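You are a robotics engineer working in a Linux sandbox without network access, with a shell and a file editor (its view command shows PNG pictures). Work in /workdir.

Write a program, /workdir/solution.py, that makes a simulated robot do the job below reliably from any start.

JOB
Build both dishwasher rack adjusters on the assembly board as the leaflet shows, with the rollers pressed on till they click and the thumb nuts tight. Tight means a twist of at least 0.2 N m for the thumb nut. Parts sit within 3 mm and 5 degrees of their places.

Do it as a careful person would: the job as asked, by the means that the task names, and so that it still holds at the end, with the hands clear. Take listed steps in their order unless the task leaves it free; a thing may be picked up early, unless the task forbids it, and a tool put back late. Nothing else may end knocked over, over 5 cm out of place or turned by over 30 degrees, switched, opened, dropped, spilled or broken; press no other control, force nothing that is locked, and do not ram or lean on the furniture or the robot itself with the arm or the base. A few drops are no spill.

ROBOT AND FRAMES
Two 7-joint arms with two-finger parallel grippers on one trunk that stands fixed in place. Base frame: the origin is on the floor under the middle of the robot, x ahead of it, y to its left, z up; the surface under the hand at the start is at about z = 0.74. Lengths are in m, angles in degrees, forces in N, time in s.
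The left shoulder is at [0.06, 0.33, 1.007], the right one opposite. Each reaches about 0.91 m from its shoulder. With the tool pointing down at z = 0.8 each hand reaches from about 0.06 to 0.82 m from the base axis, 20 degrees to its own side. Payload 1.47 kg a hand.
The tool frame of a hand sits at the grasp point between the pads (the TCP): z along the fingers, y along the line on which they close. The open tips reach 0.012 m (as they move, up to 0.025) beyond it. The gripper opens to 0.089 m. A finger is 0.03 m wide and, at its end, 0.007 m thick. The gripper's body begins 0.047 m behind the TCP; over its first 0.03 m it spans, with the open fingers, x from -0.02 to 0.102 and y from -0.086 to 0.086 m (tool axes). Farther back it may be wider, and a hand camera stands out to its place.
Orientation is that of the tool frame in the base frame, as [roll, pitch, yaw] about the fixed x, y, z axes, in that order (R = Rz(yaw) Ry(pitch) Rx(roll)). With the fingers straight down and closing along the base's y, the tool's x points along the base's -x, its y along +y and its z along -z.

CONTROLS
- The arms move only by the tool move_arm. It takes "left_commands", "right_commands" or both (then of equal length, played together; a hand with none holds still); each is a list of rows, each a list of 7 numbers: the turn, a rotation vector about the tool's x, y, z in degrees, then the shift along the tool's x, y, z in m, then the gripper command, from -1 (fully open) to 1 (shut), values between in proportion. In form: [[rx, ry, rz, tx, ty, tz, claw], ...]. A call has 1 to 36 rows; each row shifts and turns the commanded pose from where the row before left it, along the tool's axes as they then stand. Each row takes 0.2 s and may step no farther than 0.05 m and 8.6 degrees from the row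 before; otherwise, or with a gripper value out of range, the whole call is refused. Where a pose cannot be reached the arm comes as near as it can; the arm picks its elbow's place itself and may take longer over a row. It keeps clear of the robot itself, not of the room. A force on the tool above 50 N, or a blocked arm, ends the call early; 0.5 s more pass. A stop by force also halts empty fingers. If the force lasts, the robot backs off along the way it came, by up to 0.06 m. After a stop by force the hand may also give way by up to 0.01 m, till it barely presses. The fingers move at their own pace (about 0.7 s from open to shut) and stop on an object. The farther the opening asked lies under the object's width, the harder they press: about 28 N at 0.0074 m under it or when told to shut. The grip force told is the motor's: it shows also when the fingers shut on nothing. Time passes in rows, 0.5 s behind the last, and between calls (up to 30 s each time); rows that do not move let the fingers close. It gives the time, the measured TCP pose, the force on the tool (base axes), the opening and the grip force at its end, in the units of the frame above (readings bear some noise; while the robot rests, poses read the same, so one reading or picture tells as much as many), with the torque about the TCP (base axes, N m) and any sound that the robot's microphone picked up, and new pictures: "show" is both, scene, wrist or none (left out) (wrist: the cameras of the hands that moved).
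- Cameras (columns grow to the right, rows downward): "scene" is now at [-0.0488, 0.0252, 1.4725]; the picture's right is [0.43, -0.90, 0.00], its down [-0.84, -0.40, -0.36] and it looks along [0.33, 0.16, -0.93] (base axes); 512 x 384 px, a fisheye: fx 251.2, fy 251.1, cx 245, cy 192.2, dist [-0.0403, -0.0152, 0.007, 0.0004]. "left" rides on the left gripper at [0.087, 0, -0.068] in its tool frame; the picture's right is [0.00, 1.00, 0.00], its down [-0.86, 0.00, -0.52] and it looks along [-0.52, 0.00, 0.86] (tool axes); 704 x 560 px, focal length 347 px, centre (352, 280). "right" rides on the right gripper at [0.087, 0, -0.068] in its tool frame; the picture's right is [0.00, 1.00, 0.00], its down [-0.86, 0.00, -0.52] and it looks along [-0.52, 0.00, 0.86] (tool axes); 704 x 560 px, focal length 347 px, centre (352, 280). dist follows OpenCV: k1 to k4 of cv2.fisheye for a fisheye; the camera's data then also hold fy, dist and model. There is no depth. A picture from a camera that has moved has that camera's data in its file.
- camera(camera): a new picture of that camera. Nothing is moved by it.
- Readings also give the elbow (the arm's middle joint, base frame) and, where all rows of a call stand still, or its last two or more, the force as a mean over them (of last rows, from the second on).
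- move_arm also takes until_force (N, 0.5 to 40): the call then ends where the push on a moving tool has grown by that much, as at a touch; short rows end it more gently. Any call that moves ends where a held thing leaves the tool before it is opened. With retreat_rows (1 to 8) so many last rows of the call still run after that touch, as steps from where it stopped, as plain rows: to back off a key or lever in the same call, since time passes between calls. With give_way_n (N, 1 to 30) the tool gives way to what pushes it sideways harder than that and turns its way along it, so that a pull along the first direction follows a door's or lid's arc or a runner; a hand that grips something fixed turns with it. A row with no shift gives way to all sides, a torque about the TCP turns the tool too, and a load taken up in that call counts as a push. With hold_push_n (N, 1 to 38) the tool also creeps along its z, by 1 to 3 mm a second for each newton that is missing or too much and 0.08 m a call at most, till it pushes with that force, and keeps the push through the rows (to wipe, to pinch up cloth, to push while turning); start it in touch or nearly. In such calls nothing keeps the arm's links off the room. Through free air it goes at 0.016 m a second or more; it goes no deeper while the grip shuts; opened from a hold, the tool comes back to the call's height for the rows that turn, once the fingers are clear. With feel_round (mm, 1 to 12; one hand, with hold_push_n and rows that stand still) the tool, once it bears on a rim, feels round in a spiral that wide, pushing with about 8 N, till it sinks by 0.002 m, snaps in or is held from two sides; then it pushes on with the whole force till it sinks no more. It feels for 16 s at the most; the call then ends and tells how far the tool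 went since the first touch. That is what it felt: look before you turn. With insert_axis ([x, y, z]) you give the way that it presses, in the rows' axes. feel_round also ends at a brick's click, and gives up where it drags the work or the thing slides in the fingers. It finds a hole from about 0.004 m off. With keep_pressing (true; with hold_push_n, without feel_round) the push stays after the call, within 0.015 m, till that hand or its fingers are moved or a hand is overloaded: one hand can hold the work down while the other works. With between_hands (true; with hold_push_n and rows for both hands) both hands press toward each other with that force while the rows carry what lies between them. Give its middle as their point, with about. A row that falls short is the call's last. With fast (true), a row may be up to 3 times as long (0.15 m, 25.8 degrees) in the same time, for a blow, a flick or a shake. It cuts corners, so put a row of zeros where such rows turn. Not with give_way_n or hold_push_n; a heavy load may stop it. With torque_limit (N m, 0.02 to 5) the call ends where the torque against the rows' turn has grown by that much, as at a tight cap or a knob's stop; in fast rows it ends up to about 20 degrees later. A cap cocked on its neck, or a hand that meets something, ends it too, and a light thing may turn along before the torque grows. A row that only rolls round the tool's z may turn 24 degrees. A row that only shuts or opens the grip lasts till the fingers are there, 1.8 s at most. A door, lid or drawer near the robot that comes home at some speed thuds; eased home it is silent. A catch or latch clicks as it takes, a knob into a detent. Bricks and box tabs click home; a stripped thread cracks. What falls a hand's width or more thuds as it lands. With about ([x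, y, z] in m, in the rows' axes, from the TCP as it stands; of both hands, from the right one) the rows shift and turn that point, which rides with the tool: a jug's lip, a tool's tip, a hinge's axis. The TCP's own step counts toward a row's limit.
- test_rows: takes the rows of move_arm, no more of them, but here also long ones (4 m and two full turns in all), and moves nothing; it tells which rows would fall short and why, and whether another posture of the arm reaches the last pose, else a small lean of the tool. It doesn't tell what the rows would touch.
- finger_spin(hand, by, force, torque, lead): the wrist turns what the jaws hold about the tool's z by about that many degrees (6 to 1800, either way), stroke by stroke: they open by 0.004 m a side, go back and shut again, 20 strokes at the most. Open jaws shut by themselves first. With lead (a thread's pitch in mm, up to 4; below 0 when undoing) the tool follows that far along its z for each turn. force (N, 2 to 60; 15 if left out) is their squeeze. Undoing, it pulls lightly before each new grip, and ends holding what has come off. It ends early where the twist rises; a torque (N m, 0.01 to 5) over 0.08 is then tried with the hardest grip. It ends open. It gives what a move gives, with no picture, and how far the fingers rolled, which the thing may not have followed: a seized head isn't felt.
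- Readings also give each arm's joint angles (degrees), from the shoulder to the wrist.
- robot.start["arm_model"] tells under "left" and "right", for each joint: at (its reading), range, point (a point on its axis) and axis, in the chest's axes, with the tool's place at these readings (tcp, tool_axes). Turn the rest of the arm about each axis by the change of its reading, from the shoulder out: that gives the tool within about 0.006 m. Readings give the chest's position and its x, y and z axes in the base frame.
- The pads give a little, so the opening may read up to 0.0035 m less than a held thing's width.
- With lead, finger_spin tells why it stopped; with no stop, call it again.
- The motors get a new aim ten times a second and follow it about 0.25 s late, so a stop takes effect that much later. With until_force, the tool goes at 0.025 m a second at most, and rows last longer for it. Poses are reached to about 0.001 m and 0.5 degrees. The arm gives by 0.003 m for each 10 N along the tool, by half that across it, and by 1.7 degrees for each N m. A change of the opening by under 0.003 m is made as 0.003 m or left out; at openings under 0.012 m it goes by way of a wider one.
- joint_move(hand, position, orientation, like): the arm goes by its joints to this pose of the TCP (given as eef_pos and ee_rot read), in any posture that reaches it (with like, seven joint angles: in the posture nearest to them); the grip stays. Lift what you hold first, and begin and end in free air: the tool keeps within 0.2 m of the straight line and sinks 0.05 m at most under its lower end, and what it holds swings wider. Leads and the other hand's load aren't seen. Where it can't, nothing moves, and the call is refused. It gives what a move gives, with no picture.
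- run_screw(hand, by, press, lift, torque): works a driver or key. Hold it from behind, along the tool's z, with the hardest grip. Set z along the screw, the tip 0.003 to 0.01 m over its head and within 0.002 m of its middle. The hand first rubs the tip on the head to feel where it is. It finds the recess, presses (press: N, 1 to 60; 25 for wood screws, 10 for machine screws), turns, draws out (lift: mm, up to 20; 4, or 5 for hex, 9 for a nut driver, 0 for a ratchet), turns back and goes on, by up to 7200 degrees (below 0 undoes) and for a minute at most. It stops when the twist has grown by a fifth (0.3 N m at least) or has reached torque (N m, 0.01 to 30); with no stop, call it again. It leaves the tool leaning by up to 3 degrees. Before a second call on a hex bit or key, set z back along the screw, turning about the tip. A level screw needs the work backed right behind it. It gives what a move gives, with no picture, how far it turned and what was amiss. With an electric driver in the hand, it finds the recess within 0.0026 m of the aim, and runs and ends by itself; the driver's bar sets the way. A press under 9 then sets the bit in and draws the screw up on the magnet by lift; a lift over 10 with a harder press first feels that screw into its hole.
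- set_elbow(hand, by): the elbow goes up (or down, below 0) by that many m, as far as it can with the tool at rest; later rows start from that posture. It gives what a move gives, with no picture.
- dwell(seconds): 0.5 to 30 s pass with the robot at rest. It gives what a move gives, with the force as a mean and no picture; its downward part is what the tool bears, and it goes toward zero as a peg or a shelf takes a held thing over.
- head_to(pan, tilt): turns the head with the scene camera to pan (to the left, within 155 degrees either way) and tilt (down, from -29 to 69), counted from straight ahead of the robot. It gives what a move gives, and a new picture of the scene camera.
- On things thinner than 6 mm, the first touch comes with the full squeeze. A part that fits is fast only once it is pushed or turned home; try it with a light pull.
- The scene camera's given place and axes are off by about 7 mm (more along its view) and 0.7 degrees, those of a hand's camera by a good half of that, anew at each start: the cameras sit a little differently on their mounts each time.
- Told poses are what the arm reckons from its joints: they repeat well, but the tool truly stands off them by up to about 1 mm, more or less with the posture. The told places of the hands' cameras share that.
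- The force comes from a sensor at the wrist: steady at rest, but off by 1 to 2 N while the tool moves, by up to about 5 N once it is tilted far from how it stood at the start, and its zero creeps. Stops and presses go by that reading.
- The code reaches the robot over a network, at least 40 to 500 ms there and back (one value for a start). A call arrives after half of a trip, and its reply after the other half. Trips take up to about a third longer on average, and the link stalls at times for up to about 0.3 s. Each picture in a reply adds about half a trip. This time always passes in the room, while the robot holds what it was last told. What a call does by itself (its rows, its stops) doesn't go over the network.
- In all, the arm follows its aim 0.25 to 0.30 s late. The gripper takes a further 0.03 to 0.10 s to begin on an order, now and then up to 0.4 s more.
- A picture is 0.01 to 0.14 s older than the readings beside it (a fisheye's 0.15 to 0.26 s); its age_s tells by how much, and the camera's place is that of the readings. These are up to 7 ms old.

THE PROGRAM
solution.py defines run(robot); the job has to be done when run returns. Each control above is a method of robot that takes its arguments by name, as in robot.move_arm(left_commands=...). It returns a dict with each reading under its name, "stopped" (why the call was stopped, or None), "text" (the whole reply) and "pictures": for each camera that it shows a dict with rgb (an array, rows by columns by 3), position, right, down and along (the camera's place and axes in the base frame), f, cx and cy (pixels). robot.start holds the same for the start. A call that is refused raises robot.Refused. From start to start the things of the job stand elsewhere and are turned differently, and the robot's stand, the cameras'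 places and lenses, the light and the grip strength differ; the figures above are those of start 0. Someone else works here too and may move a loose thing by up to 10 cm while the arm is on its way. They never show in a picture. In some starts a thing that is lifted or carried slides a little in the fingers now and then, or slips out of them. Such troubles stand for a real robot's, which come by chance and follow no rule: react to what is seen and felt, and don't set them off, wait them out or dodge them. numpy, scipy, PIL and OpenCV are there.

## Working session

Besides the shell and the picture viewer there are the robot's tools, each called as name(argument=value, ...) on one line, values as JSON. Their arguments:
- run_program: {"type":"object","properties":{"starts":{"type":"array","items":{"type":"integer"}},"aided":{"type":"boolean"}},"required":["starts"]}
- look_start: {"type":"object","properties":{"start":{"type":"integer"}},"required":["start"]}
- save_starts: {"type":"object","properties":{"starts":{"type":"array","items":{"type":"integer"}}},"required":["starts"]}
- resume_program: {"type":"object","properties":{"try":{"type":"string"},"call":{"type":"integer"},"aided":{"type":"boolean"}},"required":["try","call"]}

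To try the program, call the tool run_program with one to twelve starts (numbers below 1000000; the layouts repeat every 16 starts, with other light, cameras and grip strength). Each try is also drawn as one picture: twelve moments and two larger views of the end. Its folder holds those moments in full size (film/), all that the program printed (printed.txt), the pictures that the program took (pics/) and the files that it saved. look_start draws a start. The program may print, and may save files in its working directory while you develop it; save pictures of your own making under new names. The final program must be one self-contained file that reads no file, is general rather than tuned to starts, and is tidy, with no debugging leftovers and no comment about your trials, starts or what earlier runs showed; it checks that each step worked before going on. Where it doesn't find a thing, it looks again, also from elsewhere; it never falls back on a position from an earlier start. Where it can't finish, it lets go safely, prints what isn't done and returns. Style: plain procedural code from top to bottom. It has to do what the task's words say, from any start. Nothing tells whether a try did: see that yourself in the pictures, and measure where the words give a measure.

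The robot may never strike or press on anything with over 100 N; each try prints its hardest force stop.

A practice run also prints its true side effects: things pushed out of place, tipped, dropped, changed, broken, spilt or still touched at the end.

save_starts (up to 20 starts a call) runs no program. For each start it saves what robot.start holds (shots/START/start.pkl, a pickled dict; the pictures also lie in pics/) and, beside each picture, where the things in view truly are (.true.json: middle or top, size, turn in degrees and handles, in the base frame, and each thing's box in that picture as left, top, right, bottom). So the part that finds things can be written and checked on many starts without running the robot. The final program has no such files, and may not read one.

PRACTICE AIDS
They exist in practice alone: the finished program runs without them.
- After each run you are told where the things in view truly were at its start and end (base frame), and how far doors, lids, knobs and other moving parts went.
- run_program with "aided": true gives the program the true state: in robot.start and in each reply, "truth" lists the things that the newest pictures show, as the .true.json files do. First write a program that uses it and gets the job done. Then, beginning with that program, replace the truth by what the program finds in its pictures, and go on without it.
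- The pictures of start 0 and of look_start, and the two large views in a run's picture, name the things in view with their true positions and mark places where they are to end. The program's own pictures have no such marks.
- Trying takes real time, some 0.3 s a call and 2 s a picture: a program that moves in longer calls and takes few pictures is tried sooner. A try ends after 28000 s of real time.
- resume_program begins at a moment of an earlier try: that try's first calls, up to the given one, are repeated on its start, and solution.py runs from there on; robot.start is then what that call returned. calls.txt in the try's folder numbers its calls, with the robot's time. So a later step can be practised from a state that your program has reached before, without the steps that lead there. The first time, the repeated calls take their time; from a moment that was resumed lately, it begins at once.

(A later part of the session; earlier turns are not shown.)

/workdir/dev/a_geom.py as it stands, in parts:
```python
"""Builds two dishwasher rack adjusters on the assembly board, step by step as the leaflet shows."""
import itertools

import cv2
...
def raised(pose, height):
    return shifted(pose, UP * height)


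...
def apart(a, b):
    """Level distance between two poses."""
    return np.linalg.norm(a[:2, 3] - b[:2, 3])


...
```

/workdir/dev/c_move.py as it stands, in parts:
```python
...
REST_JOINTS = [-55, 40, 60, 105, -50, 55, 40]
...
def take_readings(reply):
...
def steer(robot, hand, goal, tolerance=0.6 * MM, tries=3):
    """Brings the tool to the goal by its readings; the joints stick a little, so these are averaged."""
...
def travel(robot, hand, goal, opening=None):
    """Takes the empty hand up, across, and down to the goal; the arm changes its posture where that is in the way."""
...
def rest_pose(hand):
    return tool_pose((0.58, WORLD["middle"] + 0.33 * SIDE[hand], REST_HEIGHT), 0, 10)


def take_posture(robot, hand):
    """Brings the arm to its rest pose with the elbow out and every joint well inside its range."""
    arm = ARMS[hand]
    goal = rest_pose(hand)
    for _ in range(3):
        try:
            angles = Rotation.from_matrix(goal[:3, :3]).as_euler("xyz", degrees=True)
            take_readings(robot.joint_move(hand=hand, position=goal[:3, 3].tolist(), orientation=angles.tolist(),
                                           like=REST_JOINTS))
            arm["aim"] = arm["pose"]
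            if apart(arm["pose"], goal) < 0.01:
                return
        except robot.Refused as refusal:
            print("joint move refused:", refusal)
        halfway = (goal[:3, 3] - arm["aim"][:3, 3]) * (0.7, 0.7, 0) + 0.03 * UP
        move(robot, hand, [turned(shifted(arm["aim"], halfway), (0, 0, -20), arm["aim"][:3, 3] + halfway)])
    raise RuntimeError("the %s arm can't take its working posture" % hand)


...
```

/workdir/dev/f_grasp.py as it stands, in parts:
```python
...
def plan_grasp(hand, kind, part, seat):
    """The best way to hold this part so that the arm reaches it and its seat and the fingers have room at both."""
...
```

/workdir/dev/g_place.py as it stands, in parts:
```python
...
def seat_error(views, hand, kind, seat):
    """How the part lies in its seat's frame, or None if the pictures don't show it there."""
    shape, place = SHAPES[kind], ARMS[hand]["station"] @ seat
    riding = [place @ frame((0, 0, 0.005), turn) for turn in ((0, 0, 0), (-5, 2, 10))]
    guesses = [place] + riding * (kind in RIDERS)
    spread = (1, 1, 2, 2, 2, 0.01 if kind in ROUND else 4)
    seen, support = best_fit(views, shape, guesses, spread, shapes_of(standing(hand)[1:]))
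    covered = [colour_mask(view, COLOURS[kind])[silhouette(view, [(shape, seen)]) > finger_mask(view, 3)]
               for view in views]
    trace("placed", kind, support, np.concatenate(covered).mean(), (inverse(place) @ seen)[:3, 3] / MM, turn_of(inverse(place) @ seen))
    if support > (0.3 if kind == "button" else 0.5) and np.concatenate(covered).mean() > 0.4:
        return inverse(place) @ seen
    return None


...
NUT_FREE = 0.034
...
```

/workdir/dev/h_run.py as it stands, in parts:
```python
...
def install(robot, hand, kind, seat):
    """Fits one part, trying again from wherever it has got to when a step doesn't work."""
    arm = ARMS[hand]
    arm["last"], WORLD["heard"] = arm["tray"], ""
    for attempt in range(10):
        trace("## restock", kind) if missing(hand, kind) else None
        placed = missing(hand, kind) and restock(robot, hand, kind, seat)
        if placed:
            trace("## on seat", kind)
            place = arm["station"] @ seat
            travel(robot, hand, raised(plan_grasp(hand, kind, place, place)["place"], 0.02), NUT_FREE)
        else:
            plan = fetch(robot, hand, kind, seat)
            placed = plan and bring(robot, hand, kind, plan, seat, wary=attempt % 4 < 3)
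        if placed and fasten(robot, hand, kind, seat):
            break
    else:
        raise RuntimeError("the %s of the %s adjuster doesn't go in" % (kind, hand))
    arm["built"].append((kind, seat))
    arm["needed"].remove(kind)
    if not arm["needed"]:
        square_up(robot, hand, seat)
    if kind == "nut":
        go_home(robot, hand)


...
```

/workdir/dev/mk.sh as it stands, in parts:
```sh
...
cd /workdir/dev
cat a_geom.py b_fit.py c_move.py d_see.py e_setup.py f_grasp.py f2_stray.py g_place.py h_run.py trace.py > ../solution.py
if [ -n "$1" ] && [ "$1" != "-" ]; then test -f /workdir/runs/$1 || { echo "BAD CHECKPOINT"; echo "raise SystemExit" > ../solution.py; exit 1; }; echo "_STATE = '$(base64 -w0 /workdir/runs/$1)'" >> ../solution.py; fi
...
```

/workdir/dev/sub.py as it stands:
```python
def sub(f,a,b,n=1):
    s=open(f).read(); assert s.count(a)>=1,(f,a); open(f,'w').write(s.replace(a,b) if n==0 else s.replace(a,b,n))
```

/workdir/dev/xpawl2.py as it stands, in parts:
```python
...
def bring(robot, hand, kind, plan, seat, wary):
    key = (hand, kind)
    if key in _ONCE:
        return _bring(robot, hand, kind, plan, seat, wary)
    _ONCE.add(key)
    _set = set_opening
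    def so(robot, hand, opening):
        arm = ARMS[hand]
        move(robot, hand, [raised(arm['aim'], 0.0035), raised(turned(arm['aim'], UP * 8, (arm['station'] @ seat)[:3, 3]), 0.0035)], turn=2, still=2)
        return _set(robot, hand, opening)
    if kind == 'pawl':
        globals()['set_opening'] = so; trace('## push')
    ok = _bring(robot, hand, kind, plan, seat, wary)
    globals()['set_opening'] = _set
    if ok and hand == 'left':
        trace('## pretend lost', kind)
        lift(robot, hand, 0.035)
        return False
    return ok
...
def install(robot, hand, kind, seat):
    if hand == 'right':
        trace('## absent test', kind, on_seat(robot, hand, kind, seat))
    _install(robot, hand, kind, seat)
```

run_program(starts=[28,65,69])

```text
start 28: the program ran to its end; ended at 2022 s after 1094 calls; force stops 0; side effects: none; picture: runs/031_start28/film.png
truly, at the start (base frame, m): assembly board middle [0.692, 0.014, 0.755], turned -90.0 degrees; adjuster carrier middle [0.741, 0.335, 0.762], turned -90.0 degrees; toothed slider middle [0.7, 0.41, 0.751], turned -90.0 degrees; ratchet pawl middle [0.725, 0.254, 0.751], turned -90.0 degrees; button spring middle [0.671, 0.25, 0.749], turned -90.0 degrees; adjuster button middle [0.623, 0.25, 0.752], turned -90.0 degrees; adjuster cover middle [0.587, 0.345, 0.752], turned -90.0 degrees; adjuster carrier middle [0.736, -0.296, 0.762], turned -90.0 degrees; toothed slider middle [0.696, -0.22, 0.751], turned -90.0 degrees; ratchet pawl middle [0.72, -0.376, 0.751], turned -90.0 degrees; button spring middle [0.666, -0.38, 0.749], turned -90.0 degrees; adjuster button middle [0.618, -0.38, 0.752], turned -90.0 degrees; adjuster cover middle [0.582, -0.284, 0.752],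 turned -90.0 degrees; rail roller middle [0.62, 0.414, 0.752], turned -90.0 degrees; thumb nut middle [0.576, 0.243, 0.756], turned -90.0 degrees; rail roller middle [0.555, 0.413, 0.752], turned -90.0 degrees
truly, at the end (base frame, m): assembly board middle [0.689, 0.015, 0.755], turned -89.0 degrees; adjuster carrier middle [0.689, 0.092, 0.778], turned -89.0 degrees; adjuster button middle [0.652, 0.079, 0.784], turned -89.0 degrees; adjuster cover middle [0.672, 0.093, 0.788], turned -89.0 degrees; adjuster carrier middle [0.69, -0.063, 0.778], turned -89.0 degrees; adjuster cover middle [0.675, -0.064, 0.788], turned -88.0 degrees; rail roller middle [0.739, 0.143, 0.774], turned -106.0 degrees; thumb nut middle [0.714, 0.079, 0.796], turned -125.0 degrees; rail roller middle [0.74, 0.043, 0.774], turned -80.0 degrees; thumb nut middle [0.629, 0.078, 0.796], turned -174.0 degrees; rail roller middle [0.74, -0.012, 0.774], turned -49.0 degrees; rail roller middle [0.743, -0.112, 0.774], turned -59.0 degrees; teal parts tray middle [0.666, -0.296, 0.747], turned -90.0 degrees; green parts tray middle [0.671, 0.334, 0.747], turned -90.0 degrees; red tea towel middle [0.685, -0.513, 0.76], its own corners [[0.568, -0.518, 0.741], [0.66, -0.553, 0.741], [0.814, -0.462, 0.741], [0.721, -0.543, 0.774]], 17% lying open; green glass cloth middle [0.653, 0.567, 0.764], its own corners [[0.697, 0.61, 0.743], [0.663, 0.505, 0.741], [0.71, 0.522, 0.773], [0.626, 0.677, 0.741]], 20% lying open
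Both adjusters are built.

start 65: the program ran to its end; ended at 1677 s after 911 calls; force stops 0; side effects: none; picture: runs/031_start65/film.png
truly, at the start (base frame, m): assembly board middle [0.727, -0.092, 0.755], turned -90.0 degrees; adjuster carrier middle [0.771, 0.218, 0.762], turned -90.0 degrees; toothed slider middle [0.731, 0.294, 0.751], turned -90.0 degrees; ratchet pawl middle [0.755, 0.137, 0.751], turned -90.0 degrees; button spring middle [0.701, 0.134, 0.749], turned -90.0 degrees; adjuster button middle [0.653, 0.134, 0.752], turned -90.0 degrees; adjuster cover middle [0.617, 0.23, 0.752], turned -90.0 degrees; adjuster carrier middle [0.771, -0.402, 0.762], turned -90.0 degrees; toothed slider middle [0.731, -0.326, 0.751], turned -90.0 degrees; ratchet pawl middle [0.755, -0.482, 0.751], turned -90.0 degrees; button spring middle [0.701, -0.486, 0.749], turned -90.0 degrees; adjuster button middle [0.653, -0.486, 0.752], turned -90.0 degrees; adjuster cover middle [0.617, -0.39, 0.752], turned -90.0 degrees; rail roller middle [0.651, 0.298, 0.752], turned -90.0 degrees; thumb nut middle [0.606, 0.128, 0.756], turned -90.0 degrees; rail roller middle [0.586, 0.298, 0.752], turned -90.0 degrees
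truly, at the end (base frame, m): assembly board middle [0.717, -0.089, 0.755], turned -90.0 degrees; adjuster carrier middle [0.718, -0.01, 0.778], turned -91.0 degrees; adjuster button middle [0.682, -0.023, 0.784], turned -80.0 degrees; adjuster cover middle [0.703, -0.009, 0.788], turned -91.0 degrees; adjuster carrier middle [0.717, -0.167, 0.778], turned -91.0 degrees; adjuster cover middle [0.701, -0.166, 0.788], turned -91.0 degrees; rail roller middle [0.768, -0.061, 0.774], turned -121.0 degrees; thumb nut middle [0.743, -0.025, 0.796], turned -136.0 degrees; rail roller middle [0.77, 0.039, 0.774], turned -111.0 degrees; thumb nut middle [0.658, -0.023, 0.796], turned -125.0 degrees; rail roller middle [0.769, -0.117, 0.774], turned -90.0 degrees; thumb nut middle [0.657, -0.18, 0.796], turned -124.0 degrees; teal parts tray middle [0.701, -0.402, 0.747], turned -90.0 degrees; green parts tray middle [0.701, 0.218, 0.747], turned -90.0 degrees; red tea towel middle [0.721, -0.619, 0.76], its own corners [[0.604, -0.624, 0.741], [0.695, -0.659, 0.741], [0.849, -0.568, 0.741], [0.756, -0.649, 0.774]], 17% lying open; green glass cloth middle [0.688, 0.46, 0.764], its own corners [[0.733, 0.504, 0.743], [0.699, 0.399, 0.741], [0.745, 0.416, 0.773], [0.661, 0.571, 0.741]], 20% lying open
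Both adjusters are built.

start 69: the program ran to its end; ended at 1819 s after 881 calls; force stops 0; side effects: none; picture: runs/031_start69/film.png
truly, at the start (base frame, m): assembly board middle [0.727, -0.021, 0.755], turned -90.0 degrees; adjuster carrier middle [0.771, 0.288, 0.762], turned -90.0 degrees; toothed slider middle [0.731, 0.364, 0.751], turned -90.0 degrees; ratchet pawl middle [0.755, 0.208, 0.751], turned -90.0 degrees; button spring middle [0.701, 0.204, 0.749], turned -90.0 degrees; adjuster button middle [0.653, 0.204, 0.752], turned -90.0 degrees; adjuster cover middle [0.617, 0.3, 0.752], turned -90.0 degrees; adjuster carrier middle [0.771, -0.331, 0.762], turned -90.0 degrees; toothed slider middle [0.731, -0.255, 0.751], turned -90.0 degrees; ratchet pawl middle [0.755, -0.412, 0.751], turned -90.0 degrees; adjuster button middle [0.653, -0.415, 0.752], turned -90.0 degrees; adjuster cover middle [0.617, -0.319, 0.752], turned -90.0 degrees; rail roller middle [0.651, 0.368, 0.752], turned -90.0 degrees; thumb nut middle [0.606, 0.198, 0.756], turned -90.0 degrees; rail roller middle [0.586, 0.368, 0.752], turned -90.0 degrees; thumb nut middle [0.569, 0.232, 0.756], turned -90.0 degrees
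truly, at the end (base frame, m): assembly board middle [0.727, -0.022, 0.755], turned -89.0 degrees; adjuster carrier middle [0.726, 0.055, 0.778], turned -88.0 degrees; adjuster button middle [0.691, 0.041, 0.784], turned -90.0 degrees; adjuster cover middle [0.711, 0.056, 0.788], turned -88.0 degrees; adjuster carrier middle [0.728, -0.1, 0.778], turned -89.0 degrees; adjuster cover middle [0.713, -0.1, 0.788], turned -90.0 degrees; rail roller middle [0.776, 0.107, 0.774], turned -109.0 degrees; thumb nut middle [0.751, 0.042, 0.796], turned -146.0 degrees; rail roller middle [0.778, 0.007, 0.774], turned -130.0 degrees; thumb nut middle [0.666, 0.04, 0.796], turned -135.0 degrees; rail roller middle [0.779, -0.049, 0.774], turned -90.0 degrees; teal parts tray middle [0.701, -0.331, 0.747], turned -90.0 degrees; green parts tray middle [0.701, 0.288, 0.747], turned -90.0 degrees; red tea towel middle [0.721, -0.549, 0.76], its own corners [[0.604, -0.554, 0.741], [0.695, -0.588, 0.741], [0.849, -0.497, 0.741], [0.756, -0.579, 0.774]], 17% lying open; green glass cloth middle [0.688, 0.531, 0.764], its own corners [[0.733, 0.575, 0.743], [0.699, 0.47, 0.741], [0.745, 0.487, 0.773], [0.661, 0.642, 0.741]], 20% lying open
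Both adjusters are built.
```

```bash
cd /workdir/runs; for s in 28 65 69; do echo == $s; grep "## \|placed" 031_start$s/trace.txt | grep -v "restock" | cut -d' ' -f4- | sed 's/## //; s/pretend lost/LOST/; s/absent test/ABSENT/' | awk '{ if ($1=="placed") printf "[%s %.2f %.2f z%s a%s] ", substr($2,1,3), $3, $4, $7, $10; else if ($1=="drawn") printf "drawn "; else print $0 }' | tr -d '\n' | sed 's/LOST/\nLOST/g; s/\(ABSENT [a-z]* [TF][a-z]*\)/\1\n/g'; echo; done
```

```text
== 28

LOST carrier[car 0.86 0.97 z0.03] a-0.06]] on seat carrier[car 0.82 0.96 z0.22] a-0.17]] [car 0.20 0.03 z-0.05] a-0.22]] ABSENT carrier False
[car 0.84 0.96 z0.18] a0.08]] 
LOST roller[rol 0.96 0.99 z0.9680] a-0.00]] on seat roller[rol 0.11 0.31 z5.49] a9.98]] ABSENT roller False
[rol 0.13 0.36 z3.98] a10.00]] ABSENT roller False

LOST slider[sli 0.91 0.92 z-0.7185] a-0.01]] on seat slider[sli 0.99 0.90 z-0.57] a-0.02]] 
LOST spring[spr 0.84 0.97 z-0.7567] a0.00]] on seat spring[spr 0.84 1.00 z0.8683] a-0.00]] push
LOST pawl[paw 0.92 0.94 z3.94] a10.42]] on seat pawl[paw 0.92 0.78 z4.34] a9.93]] [paw 0.95 0.79 z4.24] a10.07]] [paw 0.91 0.78 z4.50] a9.96]] [paw 0.95 0.79 z4.17] a10.07]] [paw 0.92 0.81 z4.56] a10.01]] [paw 0.90 0.78 z4.55] a10.05]] [paw 0.91 0.94 z4.59] a10.27]] [paw 0.92 0.94 z4.04] a10.30]] on seat pawl[paw 0.95 0.78 z4.40] a10.03]] [paw 0.95 0.77 z4.36] a9.96]] unhooked [1.90 -0.61 4.53] [0.1000 -0.7100 -0.7500][paw 0.92 0.69 z0.51] a0.42]] 
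LOST button[but 0.80 0.99 z-0.13] a0.00]] on seat button[but 0.71 0.95 z0.02] a-0.00]] 
LOST cover[cov 0.82 0.93 z-0.59] a-0.21]] on seat cover[cov 0.91 0.80 z1.06] a-0.34]] 
LOST nut[nut 0.90 0.87 z4.64] a0.00]] on seat nut[sli 0.27 0.00 z0.50] a-0.10]] ABSENT slider False
[sli 0.93 0.87 z0.22] a0.05]] [paw 0.18 0.00 z5.33] a5.68]] ABSENT pawl Falsepush
[paw 0.88 0.70 z4.77] a9.05]] unhooked [0.54 -0.48 -0.26] [0.81 0.12 -0.40][paw 0.91 0.68 z4.71] a6.43]] unhooked [0.58 -0.19 -0.36] [0.47 -0.29 -0.26][paw 0.87 0.67 z4.71] a5.92]] unhooked [-0.13 -1.07 -0.66] [0.60 -1.29 0.16][paw 0.88 0.68 z4.57] a5.79]] unhooked [0.40 -1.33 -0.46] [0.15 -1.25 -0.13][paw 0.91 0.69 z4.73] a5.98]] unhooked [0.63 -0.71 -0.46] [0.79 -1.90 -0.13][paw 0.91 0.68 z4.67] a6.14]] [paw 0.89 0.91 z4.31] a5.86]] [paw 0.83 0.93 z3.95] a5.66]] on seat pawl[paw 0.89 0.72 z4.60] a5.97]] unhooked [-0.09 -1.18 -0.26] [0.43 -2.05 -0.24][paw 0.89 0.72 z4.66] a6.49]] unhooked [0.34 -1.30 0.04] [1.37 -2.12 -0.23][paw 0.93 0.72 z4.52] a6.46]] unhooked [-0.03 -1.13 -0.46] [0.23 -2.49 -0.27][paw 0.91 0.72 z4.45] a6.09]] unhooked [0.17 -1.26 -0.46] [0.74 -2.01 -0.05][paw 0.88 0.73 z4.58] a6.22]] unhooked [0.50 -1.15 -0.26] [0.20 -2.22 -0.09][paw 0.90 0.71 z4.56] a5.76]] [paw 0.94 0.92 z3.93] a5.72]] [paw 0.92 0.93 z3.84] a5.75]] on seat pawl[paw 0.90 0.72 z4.45] a5.79]] unhooked [0.45 -0.96 0.04] [0.49 -1.56 -0.05][paw 0.91 0.72 z4.42] a5.68]] unhooked [0.48 -0.85 -0.36] [0.73 -1.60 0.00][paw 0.92 0.73 z4.44] a5.81]] unhooked [0.59 -0.96 -0.36] [0.75 -1.85 0.13][paw 0.91 0.71 z4.36] a5.86]] unhooked [0.48 -0.89 0.24] [0.87 -1.94 0.27][paw 0.89 0.72 z4.63] a6.00]] unhooked [0.20 -0.21 -0.16] [0.91 -0.40 0.03][paw 0.93 0.65 z0.28] a0.57]] [spr 0.25 1.00 z-1.58] a-0.00]] ABSENT spring Falseslid
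 0.7438 [-3.21 -1.49 0.94] [-9.75 26.36 -0.04]not in spring 0.012 False[spr 0.94 0.88 z-0.18] a-0.00]] [but 0.21 0.58 z3.67] a0.00]] ABSENT button False
[but 0.64 1.00 z-0.03] a0.00]] [cov 0.38 0.00 z-3.40] a-0.13]] ABSENT cover False
[cov 0.93 0.90 z0.27] a0.08]] [nut 0.20 0.00 z3.53] a0.00]] ABSENT nut False
[nut 0.19 0.00 z4.85] a-0.00]] ABSENT nut False

== 65
slid 0.8625 [1.34 0.36 -13.76] [-0.1165 -0.0037 -0.7852]not in carrier 0.0056 False[car 0.75 0.92 z-0.00] a-0.24]] [car 0.21 0.01 z-0.35] a-0.24]] ABSENT carrier False
[car 0.81 0.91 z0.14] a-0.29]] 
LOST roller[rol 0.90 0.92 z0.9487] a10.00]] on seat rollernot arrived 0.00827 [-51.9, 15.5, 65.9, 119.2, -22.7, 45.3, 26.9][rol 0.15 0.15 z7.54] a-0.00]] ABSENT roller False
[rol 0.15 0.22 z6.59] a10.13]] ABSENT roller False

LOST slider[sli 0.90 0.84 z-0.22] a0.03]] on seat slider[sli 0.96 0.85 z-0.62] a0.14]] 
LOST spring[spr 0.90 0.88 z-0.52] a0.00]] on seat spring[spr 0.85 0.93 z0.29] a0.00]] push
LOST pawl[paw 0.89 0.79 z-0.44] a0.31]] on seat pawl[paw 0.84 0.72 z0.69] a0.27]] 
LOST button[but 0.72 0.99 z-0.39] a0.00]] on seat button[but 0.66 0.94 z-0.28] a-0.00]] 
LOST cover[cov 0.78 0.91 z-0.35] a-0.04]] on seat cover[cov 0.87 0.86 z1.04] a-0.16]] 
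LOST nut[nut 0.89 0.84 z4.98] a10.03]] on seat nut[sli 0.25 0.00 z1.12] a-0.26]] ABSENT slider False
[sli 0.90 0.79 z0.56] a0.8101]] [paw 0.21 0.00 z-0.01] a-4.53]] ABSENT pawl Falsepush
[paw 0.79 0.68 z4.77] a9.44]] unhooked [0.40 0.06 -0.24] [0.49 -0.24 -0.39][paw 0.82 0.64 z0.23] a1.50]] [spr 0.22 0.81 z-1.82] a0.00]] ABSENT spring False
[spr 0.93 0.84 z-0.41] a-0.00]] [but 0.27 0.79 z0.17] a-0.00]] ABSENT button False
[but 0.57 1.00 z-0.47] a-0.00]] [cov 0.42 0.00 z-2.21] a0.14]] ABSENT cover False
[cov 0.88 0.84 z1.14] a0.07]] [nut 0.20 0.00 z1.82] a-0.00]] ABSENT nut False
[nut 0.17 0.00 z3.02] a10.02]] ABSENT nut False

== 69

LOST carrier[car 0.83 0.96 z-0.32] a-0.22]] on seat carrier[car 0.83 0.96 z0.09] a-0.18]] [car 0.25 0.04 z-0.8021] a-0.48]] ABSENT carrier False
[car 0.87 0.97 z0.24] a-0.14]] 
LOST roller[rol 0.97 0.98 z0.60] a-0.00]] on seat roller[rol 0.12 0.48 z6.32] a-0.00]] ABSENT roller False
[rol 0.16 0.43 z3.12] a9.99]] ABSENT roller False

LOST slider[sli 0.92 0.89 z-1.05] a-0.01]] on seat slider[sli 1.00 0.89 z-0.9286] a-0.07]] 
LOST spring[spr 0.80 0.94 z-0.64] a-0.00]] on seat spring[spr 0.97 0.92 z-0.29] a0.00]] push
LOST pawl[paw 0.93 0.91 z4.31] a10.92]] on seat pawl[paw 0.98 0.77 z4.62] a10.74]] unhooked [0.61 0.15 0.16] [-0.09 -0.39 0.27][paw 0.92 0.72 z0.23] a0.67]] 
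LOST button[but 0.78 1.00 z-0.09] a0.00]] on seat button[but 0.68 0.99 z-0.37] a0.00]] 
LOST cover[cov 0.85 0.93 z-0.7563] a0.24]] on seat cover[cov 0.96 0.91 z-0.20] a0.28]] 
LOST nut[nut 0.84 0.86 z4.71] a-0.00]] on seat nut[sli 0.31 0.00 z1.61] a-0.02]] ABSENT slider False
[sli 0.98 0.87 z-0.28] a0.06]] [paw 0.24 0.00 z0.52] a-1.73]] ABSENT pawl Falsepush
[paw 0.95 0.72 z5.05] a9.66]] unhooked [0.6225 0.2405 0.9258] [-0.2900 -0.2900 0.7400][paw 0.93 0.64 z0.33] a0.62]] [spr 0.26 1.00 z-2.44] a-0.00]] ABSENT spring False
[spr 0.95 0.88 z-0.48] a-0.00]] [but 0.27 0.50 z1.26] a0.00]] ABSENT button False
[but 0.70 0.98 z0.43] a0.00]] [cov 0.47 0.00 z-1.96] a-0.19]] ABSENT cover False
[cov 0.88 0.88 z0.55] a0.07]] [nut 0.23 0.00 z6.94] a9.99]] ABSENT nut False
[nut 0.23 0.01 z1.43] a-0.00]] ABSENT nut False
```

```bash
cd /workdir/runs; sed -n '/begin left pawl/,/begin left button/p' 031_start28/trace.txt | grep "lower\|plan\|unhook\|!!" | cut -c1-170; sed -n '/begin right pawl/,/begin right spring/p' 031_start28/trace.txt | grep "lower\|plan\|unhook\|station" | cut -c1-170 | head -20; echo; grep -h "placed button" 02[46]_*/trace.txt | awk '{print $6, $7}' | sort -n | head -5;  grep -h "placed button" 02[46]_*/trace.txt | awk '{print $7, $6}' | sort -n | head -4
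```

```text
490s c285 p67 plan pawl 2.318 False 9.5 10 -4.811 -5.87 0.024 0.02
499s c291 p68 lower False [0.30 -0.16 -0.01] [0.10 -0.40 -0.10] []
509s c299 p70 lower True [-0.40 0.09 7.69] [-0.10 -0.70 -0.30] []
515s c302 p70 lower False [0.20 -0.01 0.09] [-0.20 -0.70 -0.40] []
534s c314 p73 plan pawl 16.63 True 9.5 10 -5.578 -5.578 0.021 0.02
548s c321 p74 lower False [2.30 -0.97 4.23] [0.10 -0.70 -0.10] []
559s c326 p75 lower False [2.42 -0.64 4.73] [0.00 -0.70 -0.20] []
569s c331 p76 lower False [2.56 -0.90 4.53] [-0.10 -0.80 -0.20] []
580s c336 p77 lower False [2.16 -0.19 4.33] [0.00 -0.80 -0.60] []
590s c341 p78 lower False [2.55 -0.59 4.23] [0.00 -0.70 -0.40] []
628s c362 p85 plan pawl 16.63 True 9.5 10 -5.628 -5.628 0.021 0.02
643s c369 p86 lower False [2.50 -0.17 4.43] [0.20 -0.50 -0.50] []
653s c374 p87 lower False [2.74 -0.98 3.93] [0.0000 -0.9000 -0.8000] []
656s c375 p87 ## unhooked [1.90 -0.61 4.53] [0.1000 -0.7100 -0.7500]
1137s c634 p140   station 0.7758 0.7426 [-0.07 -0.02 0.04] [-0.01 -0.07 0.03] 0.8643
1137s c634 p140 plan pawl 2.318 False 9.5 10 -6.279 -4.373 0.024 0.02
1148s c640 p141 lower False [-0.05 0.06 0.18] [0.90 0.20 -0.40] []
1156s c646 p143   station 0.7729 0.7059 [-0.03 0.02 0.07] [-0.50 0.05 0.02] 0.9046
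1160s c648 p143 lower True [0.09 0.31 7.55] [0.70 0.10 -0.10] []
1165s c651 p143 lower False [-0.11 -0.09 -0.45] [1.00 0.40 -0.50] []
1171s c656 p144   station 0.8128 0.7787 [-0.01 -0.08 0.02] [0.26 0.42 -0.00] 0.5442
1177s c658 p144 lower False [0.42 -0.14 -0.06] [0.90 0.40 -0.60] []
1180s c659 p144 ## unhooked [0.54 -0.48 -0.26] [0.81 0.12 -0.40]
1185s c662 p145   station 0.7206 0.7704 [-0.06 -0.05 -0.01] [0.06 1.40 0.12] -0.3854
1190s c664 p145 lower False [0.71 -0.56 -0.66] [1.00 0.40 -0.50] []
1194s c665 p145 ## unhooked [0.58 -0.19 -0.36] [0.47 -0.29 -0.26]
1199s c668 p146   station 0.7006 0.7396 [-0.03 -0.06 -0.03] [-0.35 1.10 -0.01] -1.522
1204s c670 p146 lower False [0.19 -0.17 -0.36] [1.20 0.30 -0.50] []
1208s c671 p146 ## unhooked [-0.13 -1.07 -0.66] [0.60 -1.29 0.16]
1213s c674 p147   station 0.7183 0.7586 [-0.02 -0.04 -0.04] [-0.03 0.22 -0.11] -1.659
1218s c676 p147 lower False [0.85 -0.43 -0.26] [1.10 0.60 -0.30] []
1222s c677 p147 ## unhooked [0.40 -1.33 -0.46] [0.15 -1.25 -0.13]
1227s c680 p148   station 0.7299 0.7734 [-0.03 -0.05 -0.01] [0.04 0.02 0.08] -1.642
1232s c682 p148 lower False [0.47 -0.21 -0.46] [0.90 0.40 -0.10] []

0.5 0.9512
0.5333 1
0.5405 0.9737
0.5473 1
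0.5638 0.969
0.8562 0.6757
0.8596 0.651
0.8668 0.7432
0.8691 0.6959
```

```bash
cd /workdir/dev; mkdir -p old/v26; cp ?_*.py f2_stray.py old/v26/; python - <<'E'
from sub import sub
sub('g_place.py','(0.3 if kind == "button" else 0.5)','(0.4 if kind == "button" else 0.5)')
sub('h_run.py','''            place = arm["station"] @ seat
            travel(robot, hand, raised(plan_grasp(hand, kind, place, place)["place"], 0.02), NUT_FREE)
''','''            place = arm["station"] @ seat
            above = raised(plan_grasp(hand, kind, place, place)["place"], 0.02)
            travel(robot, hand, above, NUT_FREE)
            steer(robot, hand, above)
''')
sub('c_move.py','''        try:
            angles = Rotation.from_matrix(goal[:3, :3]).as_euler("xyz", degrees=True)
            take_readings(robot.joint_move(hand=hand, position=goal[:3, 3].tolist(), orientation=angles.tolist(),
                                           like=REST_JOINTS))
            arm["aim"] = arm["pose"]
            if apart(arm["pose"], goal) < 0.01:
                return
        except robot.Refused as refusal:
            print("joint move refused:", refusal)
''','''        with contextlib.suppress(robot.Refused):
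            take_readings(robot.joint_move(hand=hand, position=goal[:3, 3].tolist(), orientation=angles.tolist(),
                                           like=REST_JOINTS))
            arm["aim"] = arm["pose"]
            if apart(arm["pose"], goal) < 0.01:
                return
''')
sub('c_move.py','''    goal = rest_pose(hand)
    for _ in range(3):
''','''    goal = rest_pose(hand)
    angles = Rotation.from_matrix(goal[:3, :3]).as_euler("xyz", degrees=True)
    for _ in range(3):
''')
sub('a_geom.py','import itertools\n','import contextlib\nimport itertools\n')
E
cat > final.py <<'E'
import re, ast, sys
src=''.join(open('/workdir/dev/'+f).read() for f in 'a_geom.py b_fit.py c_move.py d_see.py e_setup.py f_grasp.py f2_stray.py g_place.py h_run.py'.split())
src=''.join(l for l in src.splitlines(True) if not re.match(r'\s*(trace|checkpoint)\(', l))
open(sys.argv[1],'w').write(src)
t=ast.parse(src)
for i,l in enumerate(src.splitlines(),1):
    if len(l)>120: print('long',i,len(l),l.strip()[:150])
    if l!=l.rstrip(): print('trailing',i)
loads={n.id for n in ast.walk(t) if isinstance(n,ast.Name) and isinstance(n.ctx,ast.Load)}
import builtins
defined=set(dir(builtins))
for n in ast.walk(t):
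    if isinstance(n,ast.FunctionDef): defined.add(n.name)
    if isinstance(n,ast.Name) and isinstance(n.ctx,ast.Store): defined.add(n.id)
    if isinstance(n,ast.arg): defined.add(n.arg)
    if isinstance(n,ast.alias): defined.add(n.asname or n.name)
    if isinstance(n,ast.ExceptHandler) and n.name: defined.add(n.name)
print('undefined',loads-defined)
for n in t.body:
    if isinstance(n,ast.FunctionDef):
        if n.name not in loads and n.name!='run': print('unused function',n.name)
        st={m.id for m in ast.walk(n) if isinstance(m,ast.Name) and isinstance(m.ctx,ast.Store)}|{a.arg for a in ast.walk(n) if isinstance(a,ast.arg)}
        ld={m.id for m in ast.walk(n) if isinstance(m,ast.Name) and isinstance(m.ctx,ast.Load)}
        if st-ld-{'_'}: print('unused in',n.name,st-ld-{'_'})
        top={m.name for m in t.body if isinstance(m,ast.FunctionDef)}
        if st&top: print('shadows in',n.name,st&top)
    elif isinstance(n,ast.Assign):
        for m in n.targets:
            if m.id not in loads: print('unused const',m.id)
print(len(src.splitlines()),'lines')
E
python final.py /tmp/final.py
```

```text
long 430 125 passed = [pose for pair in zip(path[first - 1:first + 35], path[first:]) for pose in between(*pair, 0.0002, 0.5)]
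long 892 125 body = [(x, y, z) for x, z in ((-0.02, -0.047), (-0.02, -0.062), (-0.03, -0.08)) for y in np.linspace(-0.086, 0.086, 13)]
long 1003 123 near = np.all((points > spots.min(0) - 0.035) & (points < spots.max(0) + 0.035), axis=1, where=[True, True, False])
long 1045 129 return dict(view, f=zoom * view["f"], centre=zoom * view["centre"] + shift, rgb=weights / (1 + np.sum(weights[weights > 0])))
long 1089 124 shades = [[np.median(sample(view["hsv"][..., 2], project(view, carry(roller, circle(0, 0, 15.6, radius, 12)[0]))[None]))
long 1109 122 near = [(np.linalg.norm(pixel - project(view, point)), pixel, mask) for pixel, mask in patches(view, kind, known)]
long 1134 121 in_range = np.all(np.abs(carry(inverse(arm["board"]), point)[:2] - (-0.02, 0.22 * SIDE[hand])) < (0.19, 0.3))
undefined set()
shadows in columns {'within'}
1733 lines
```

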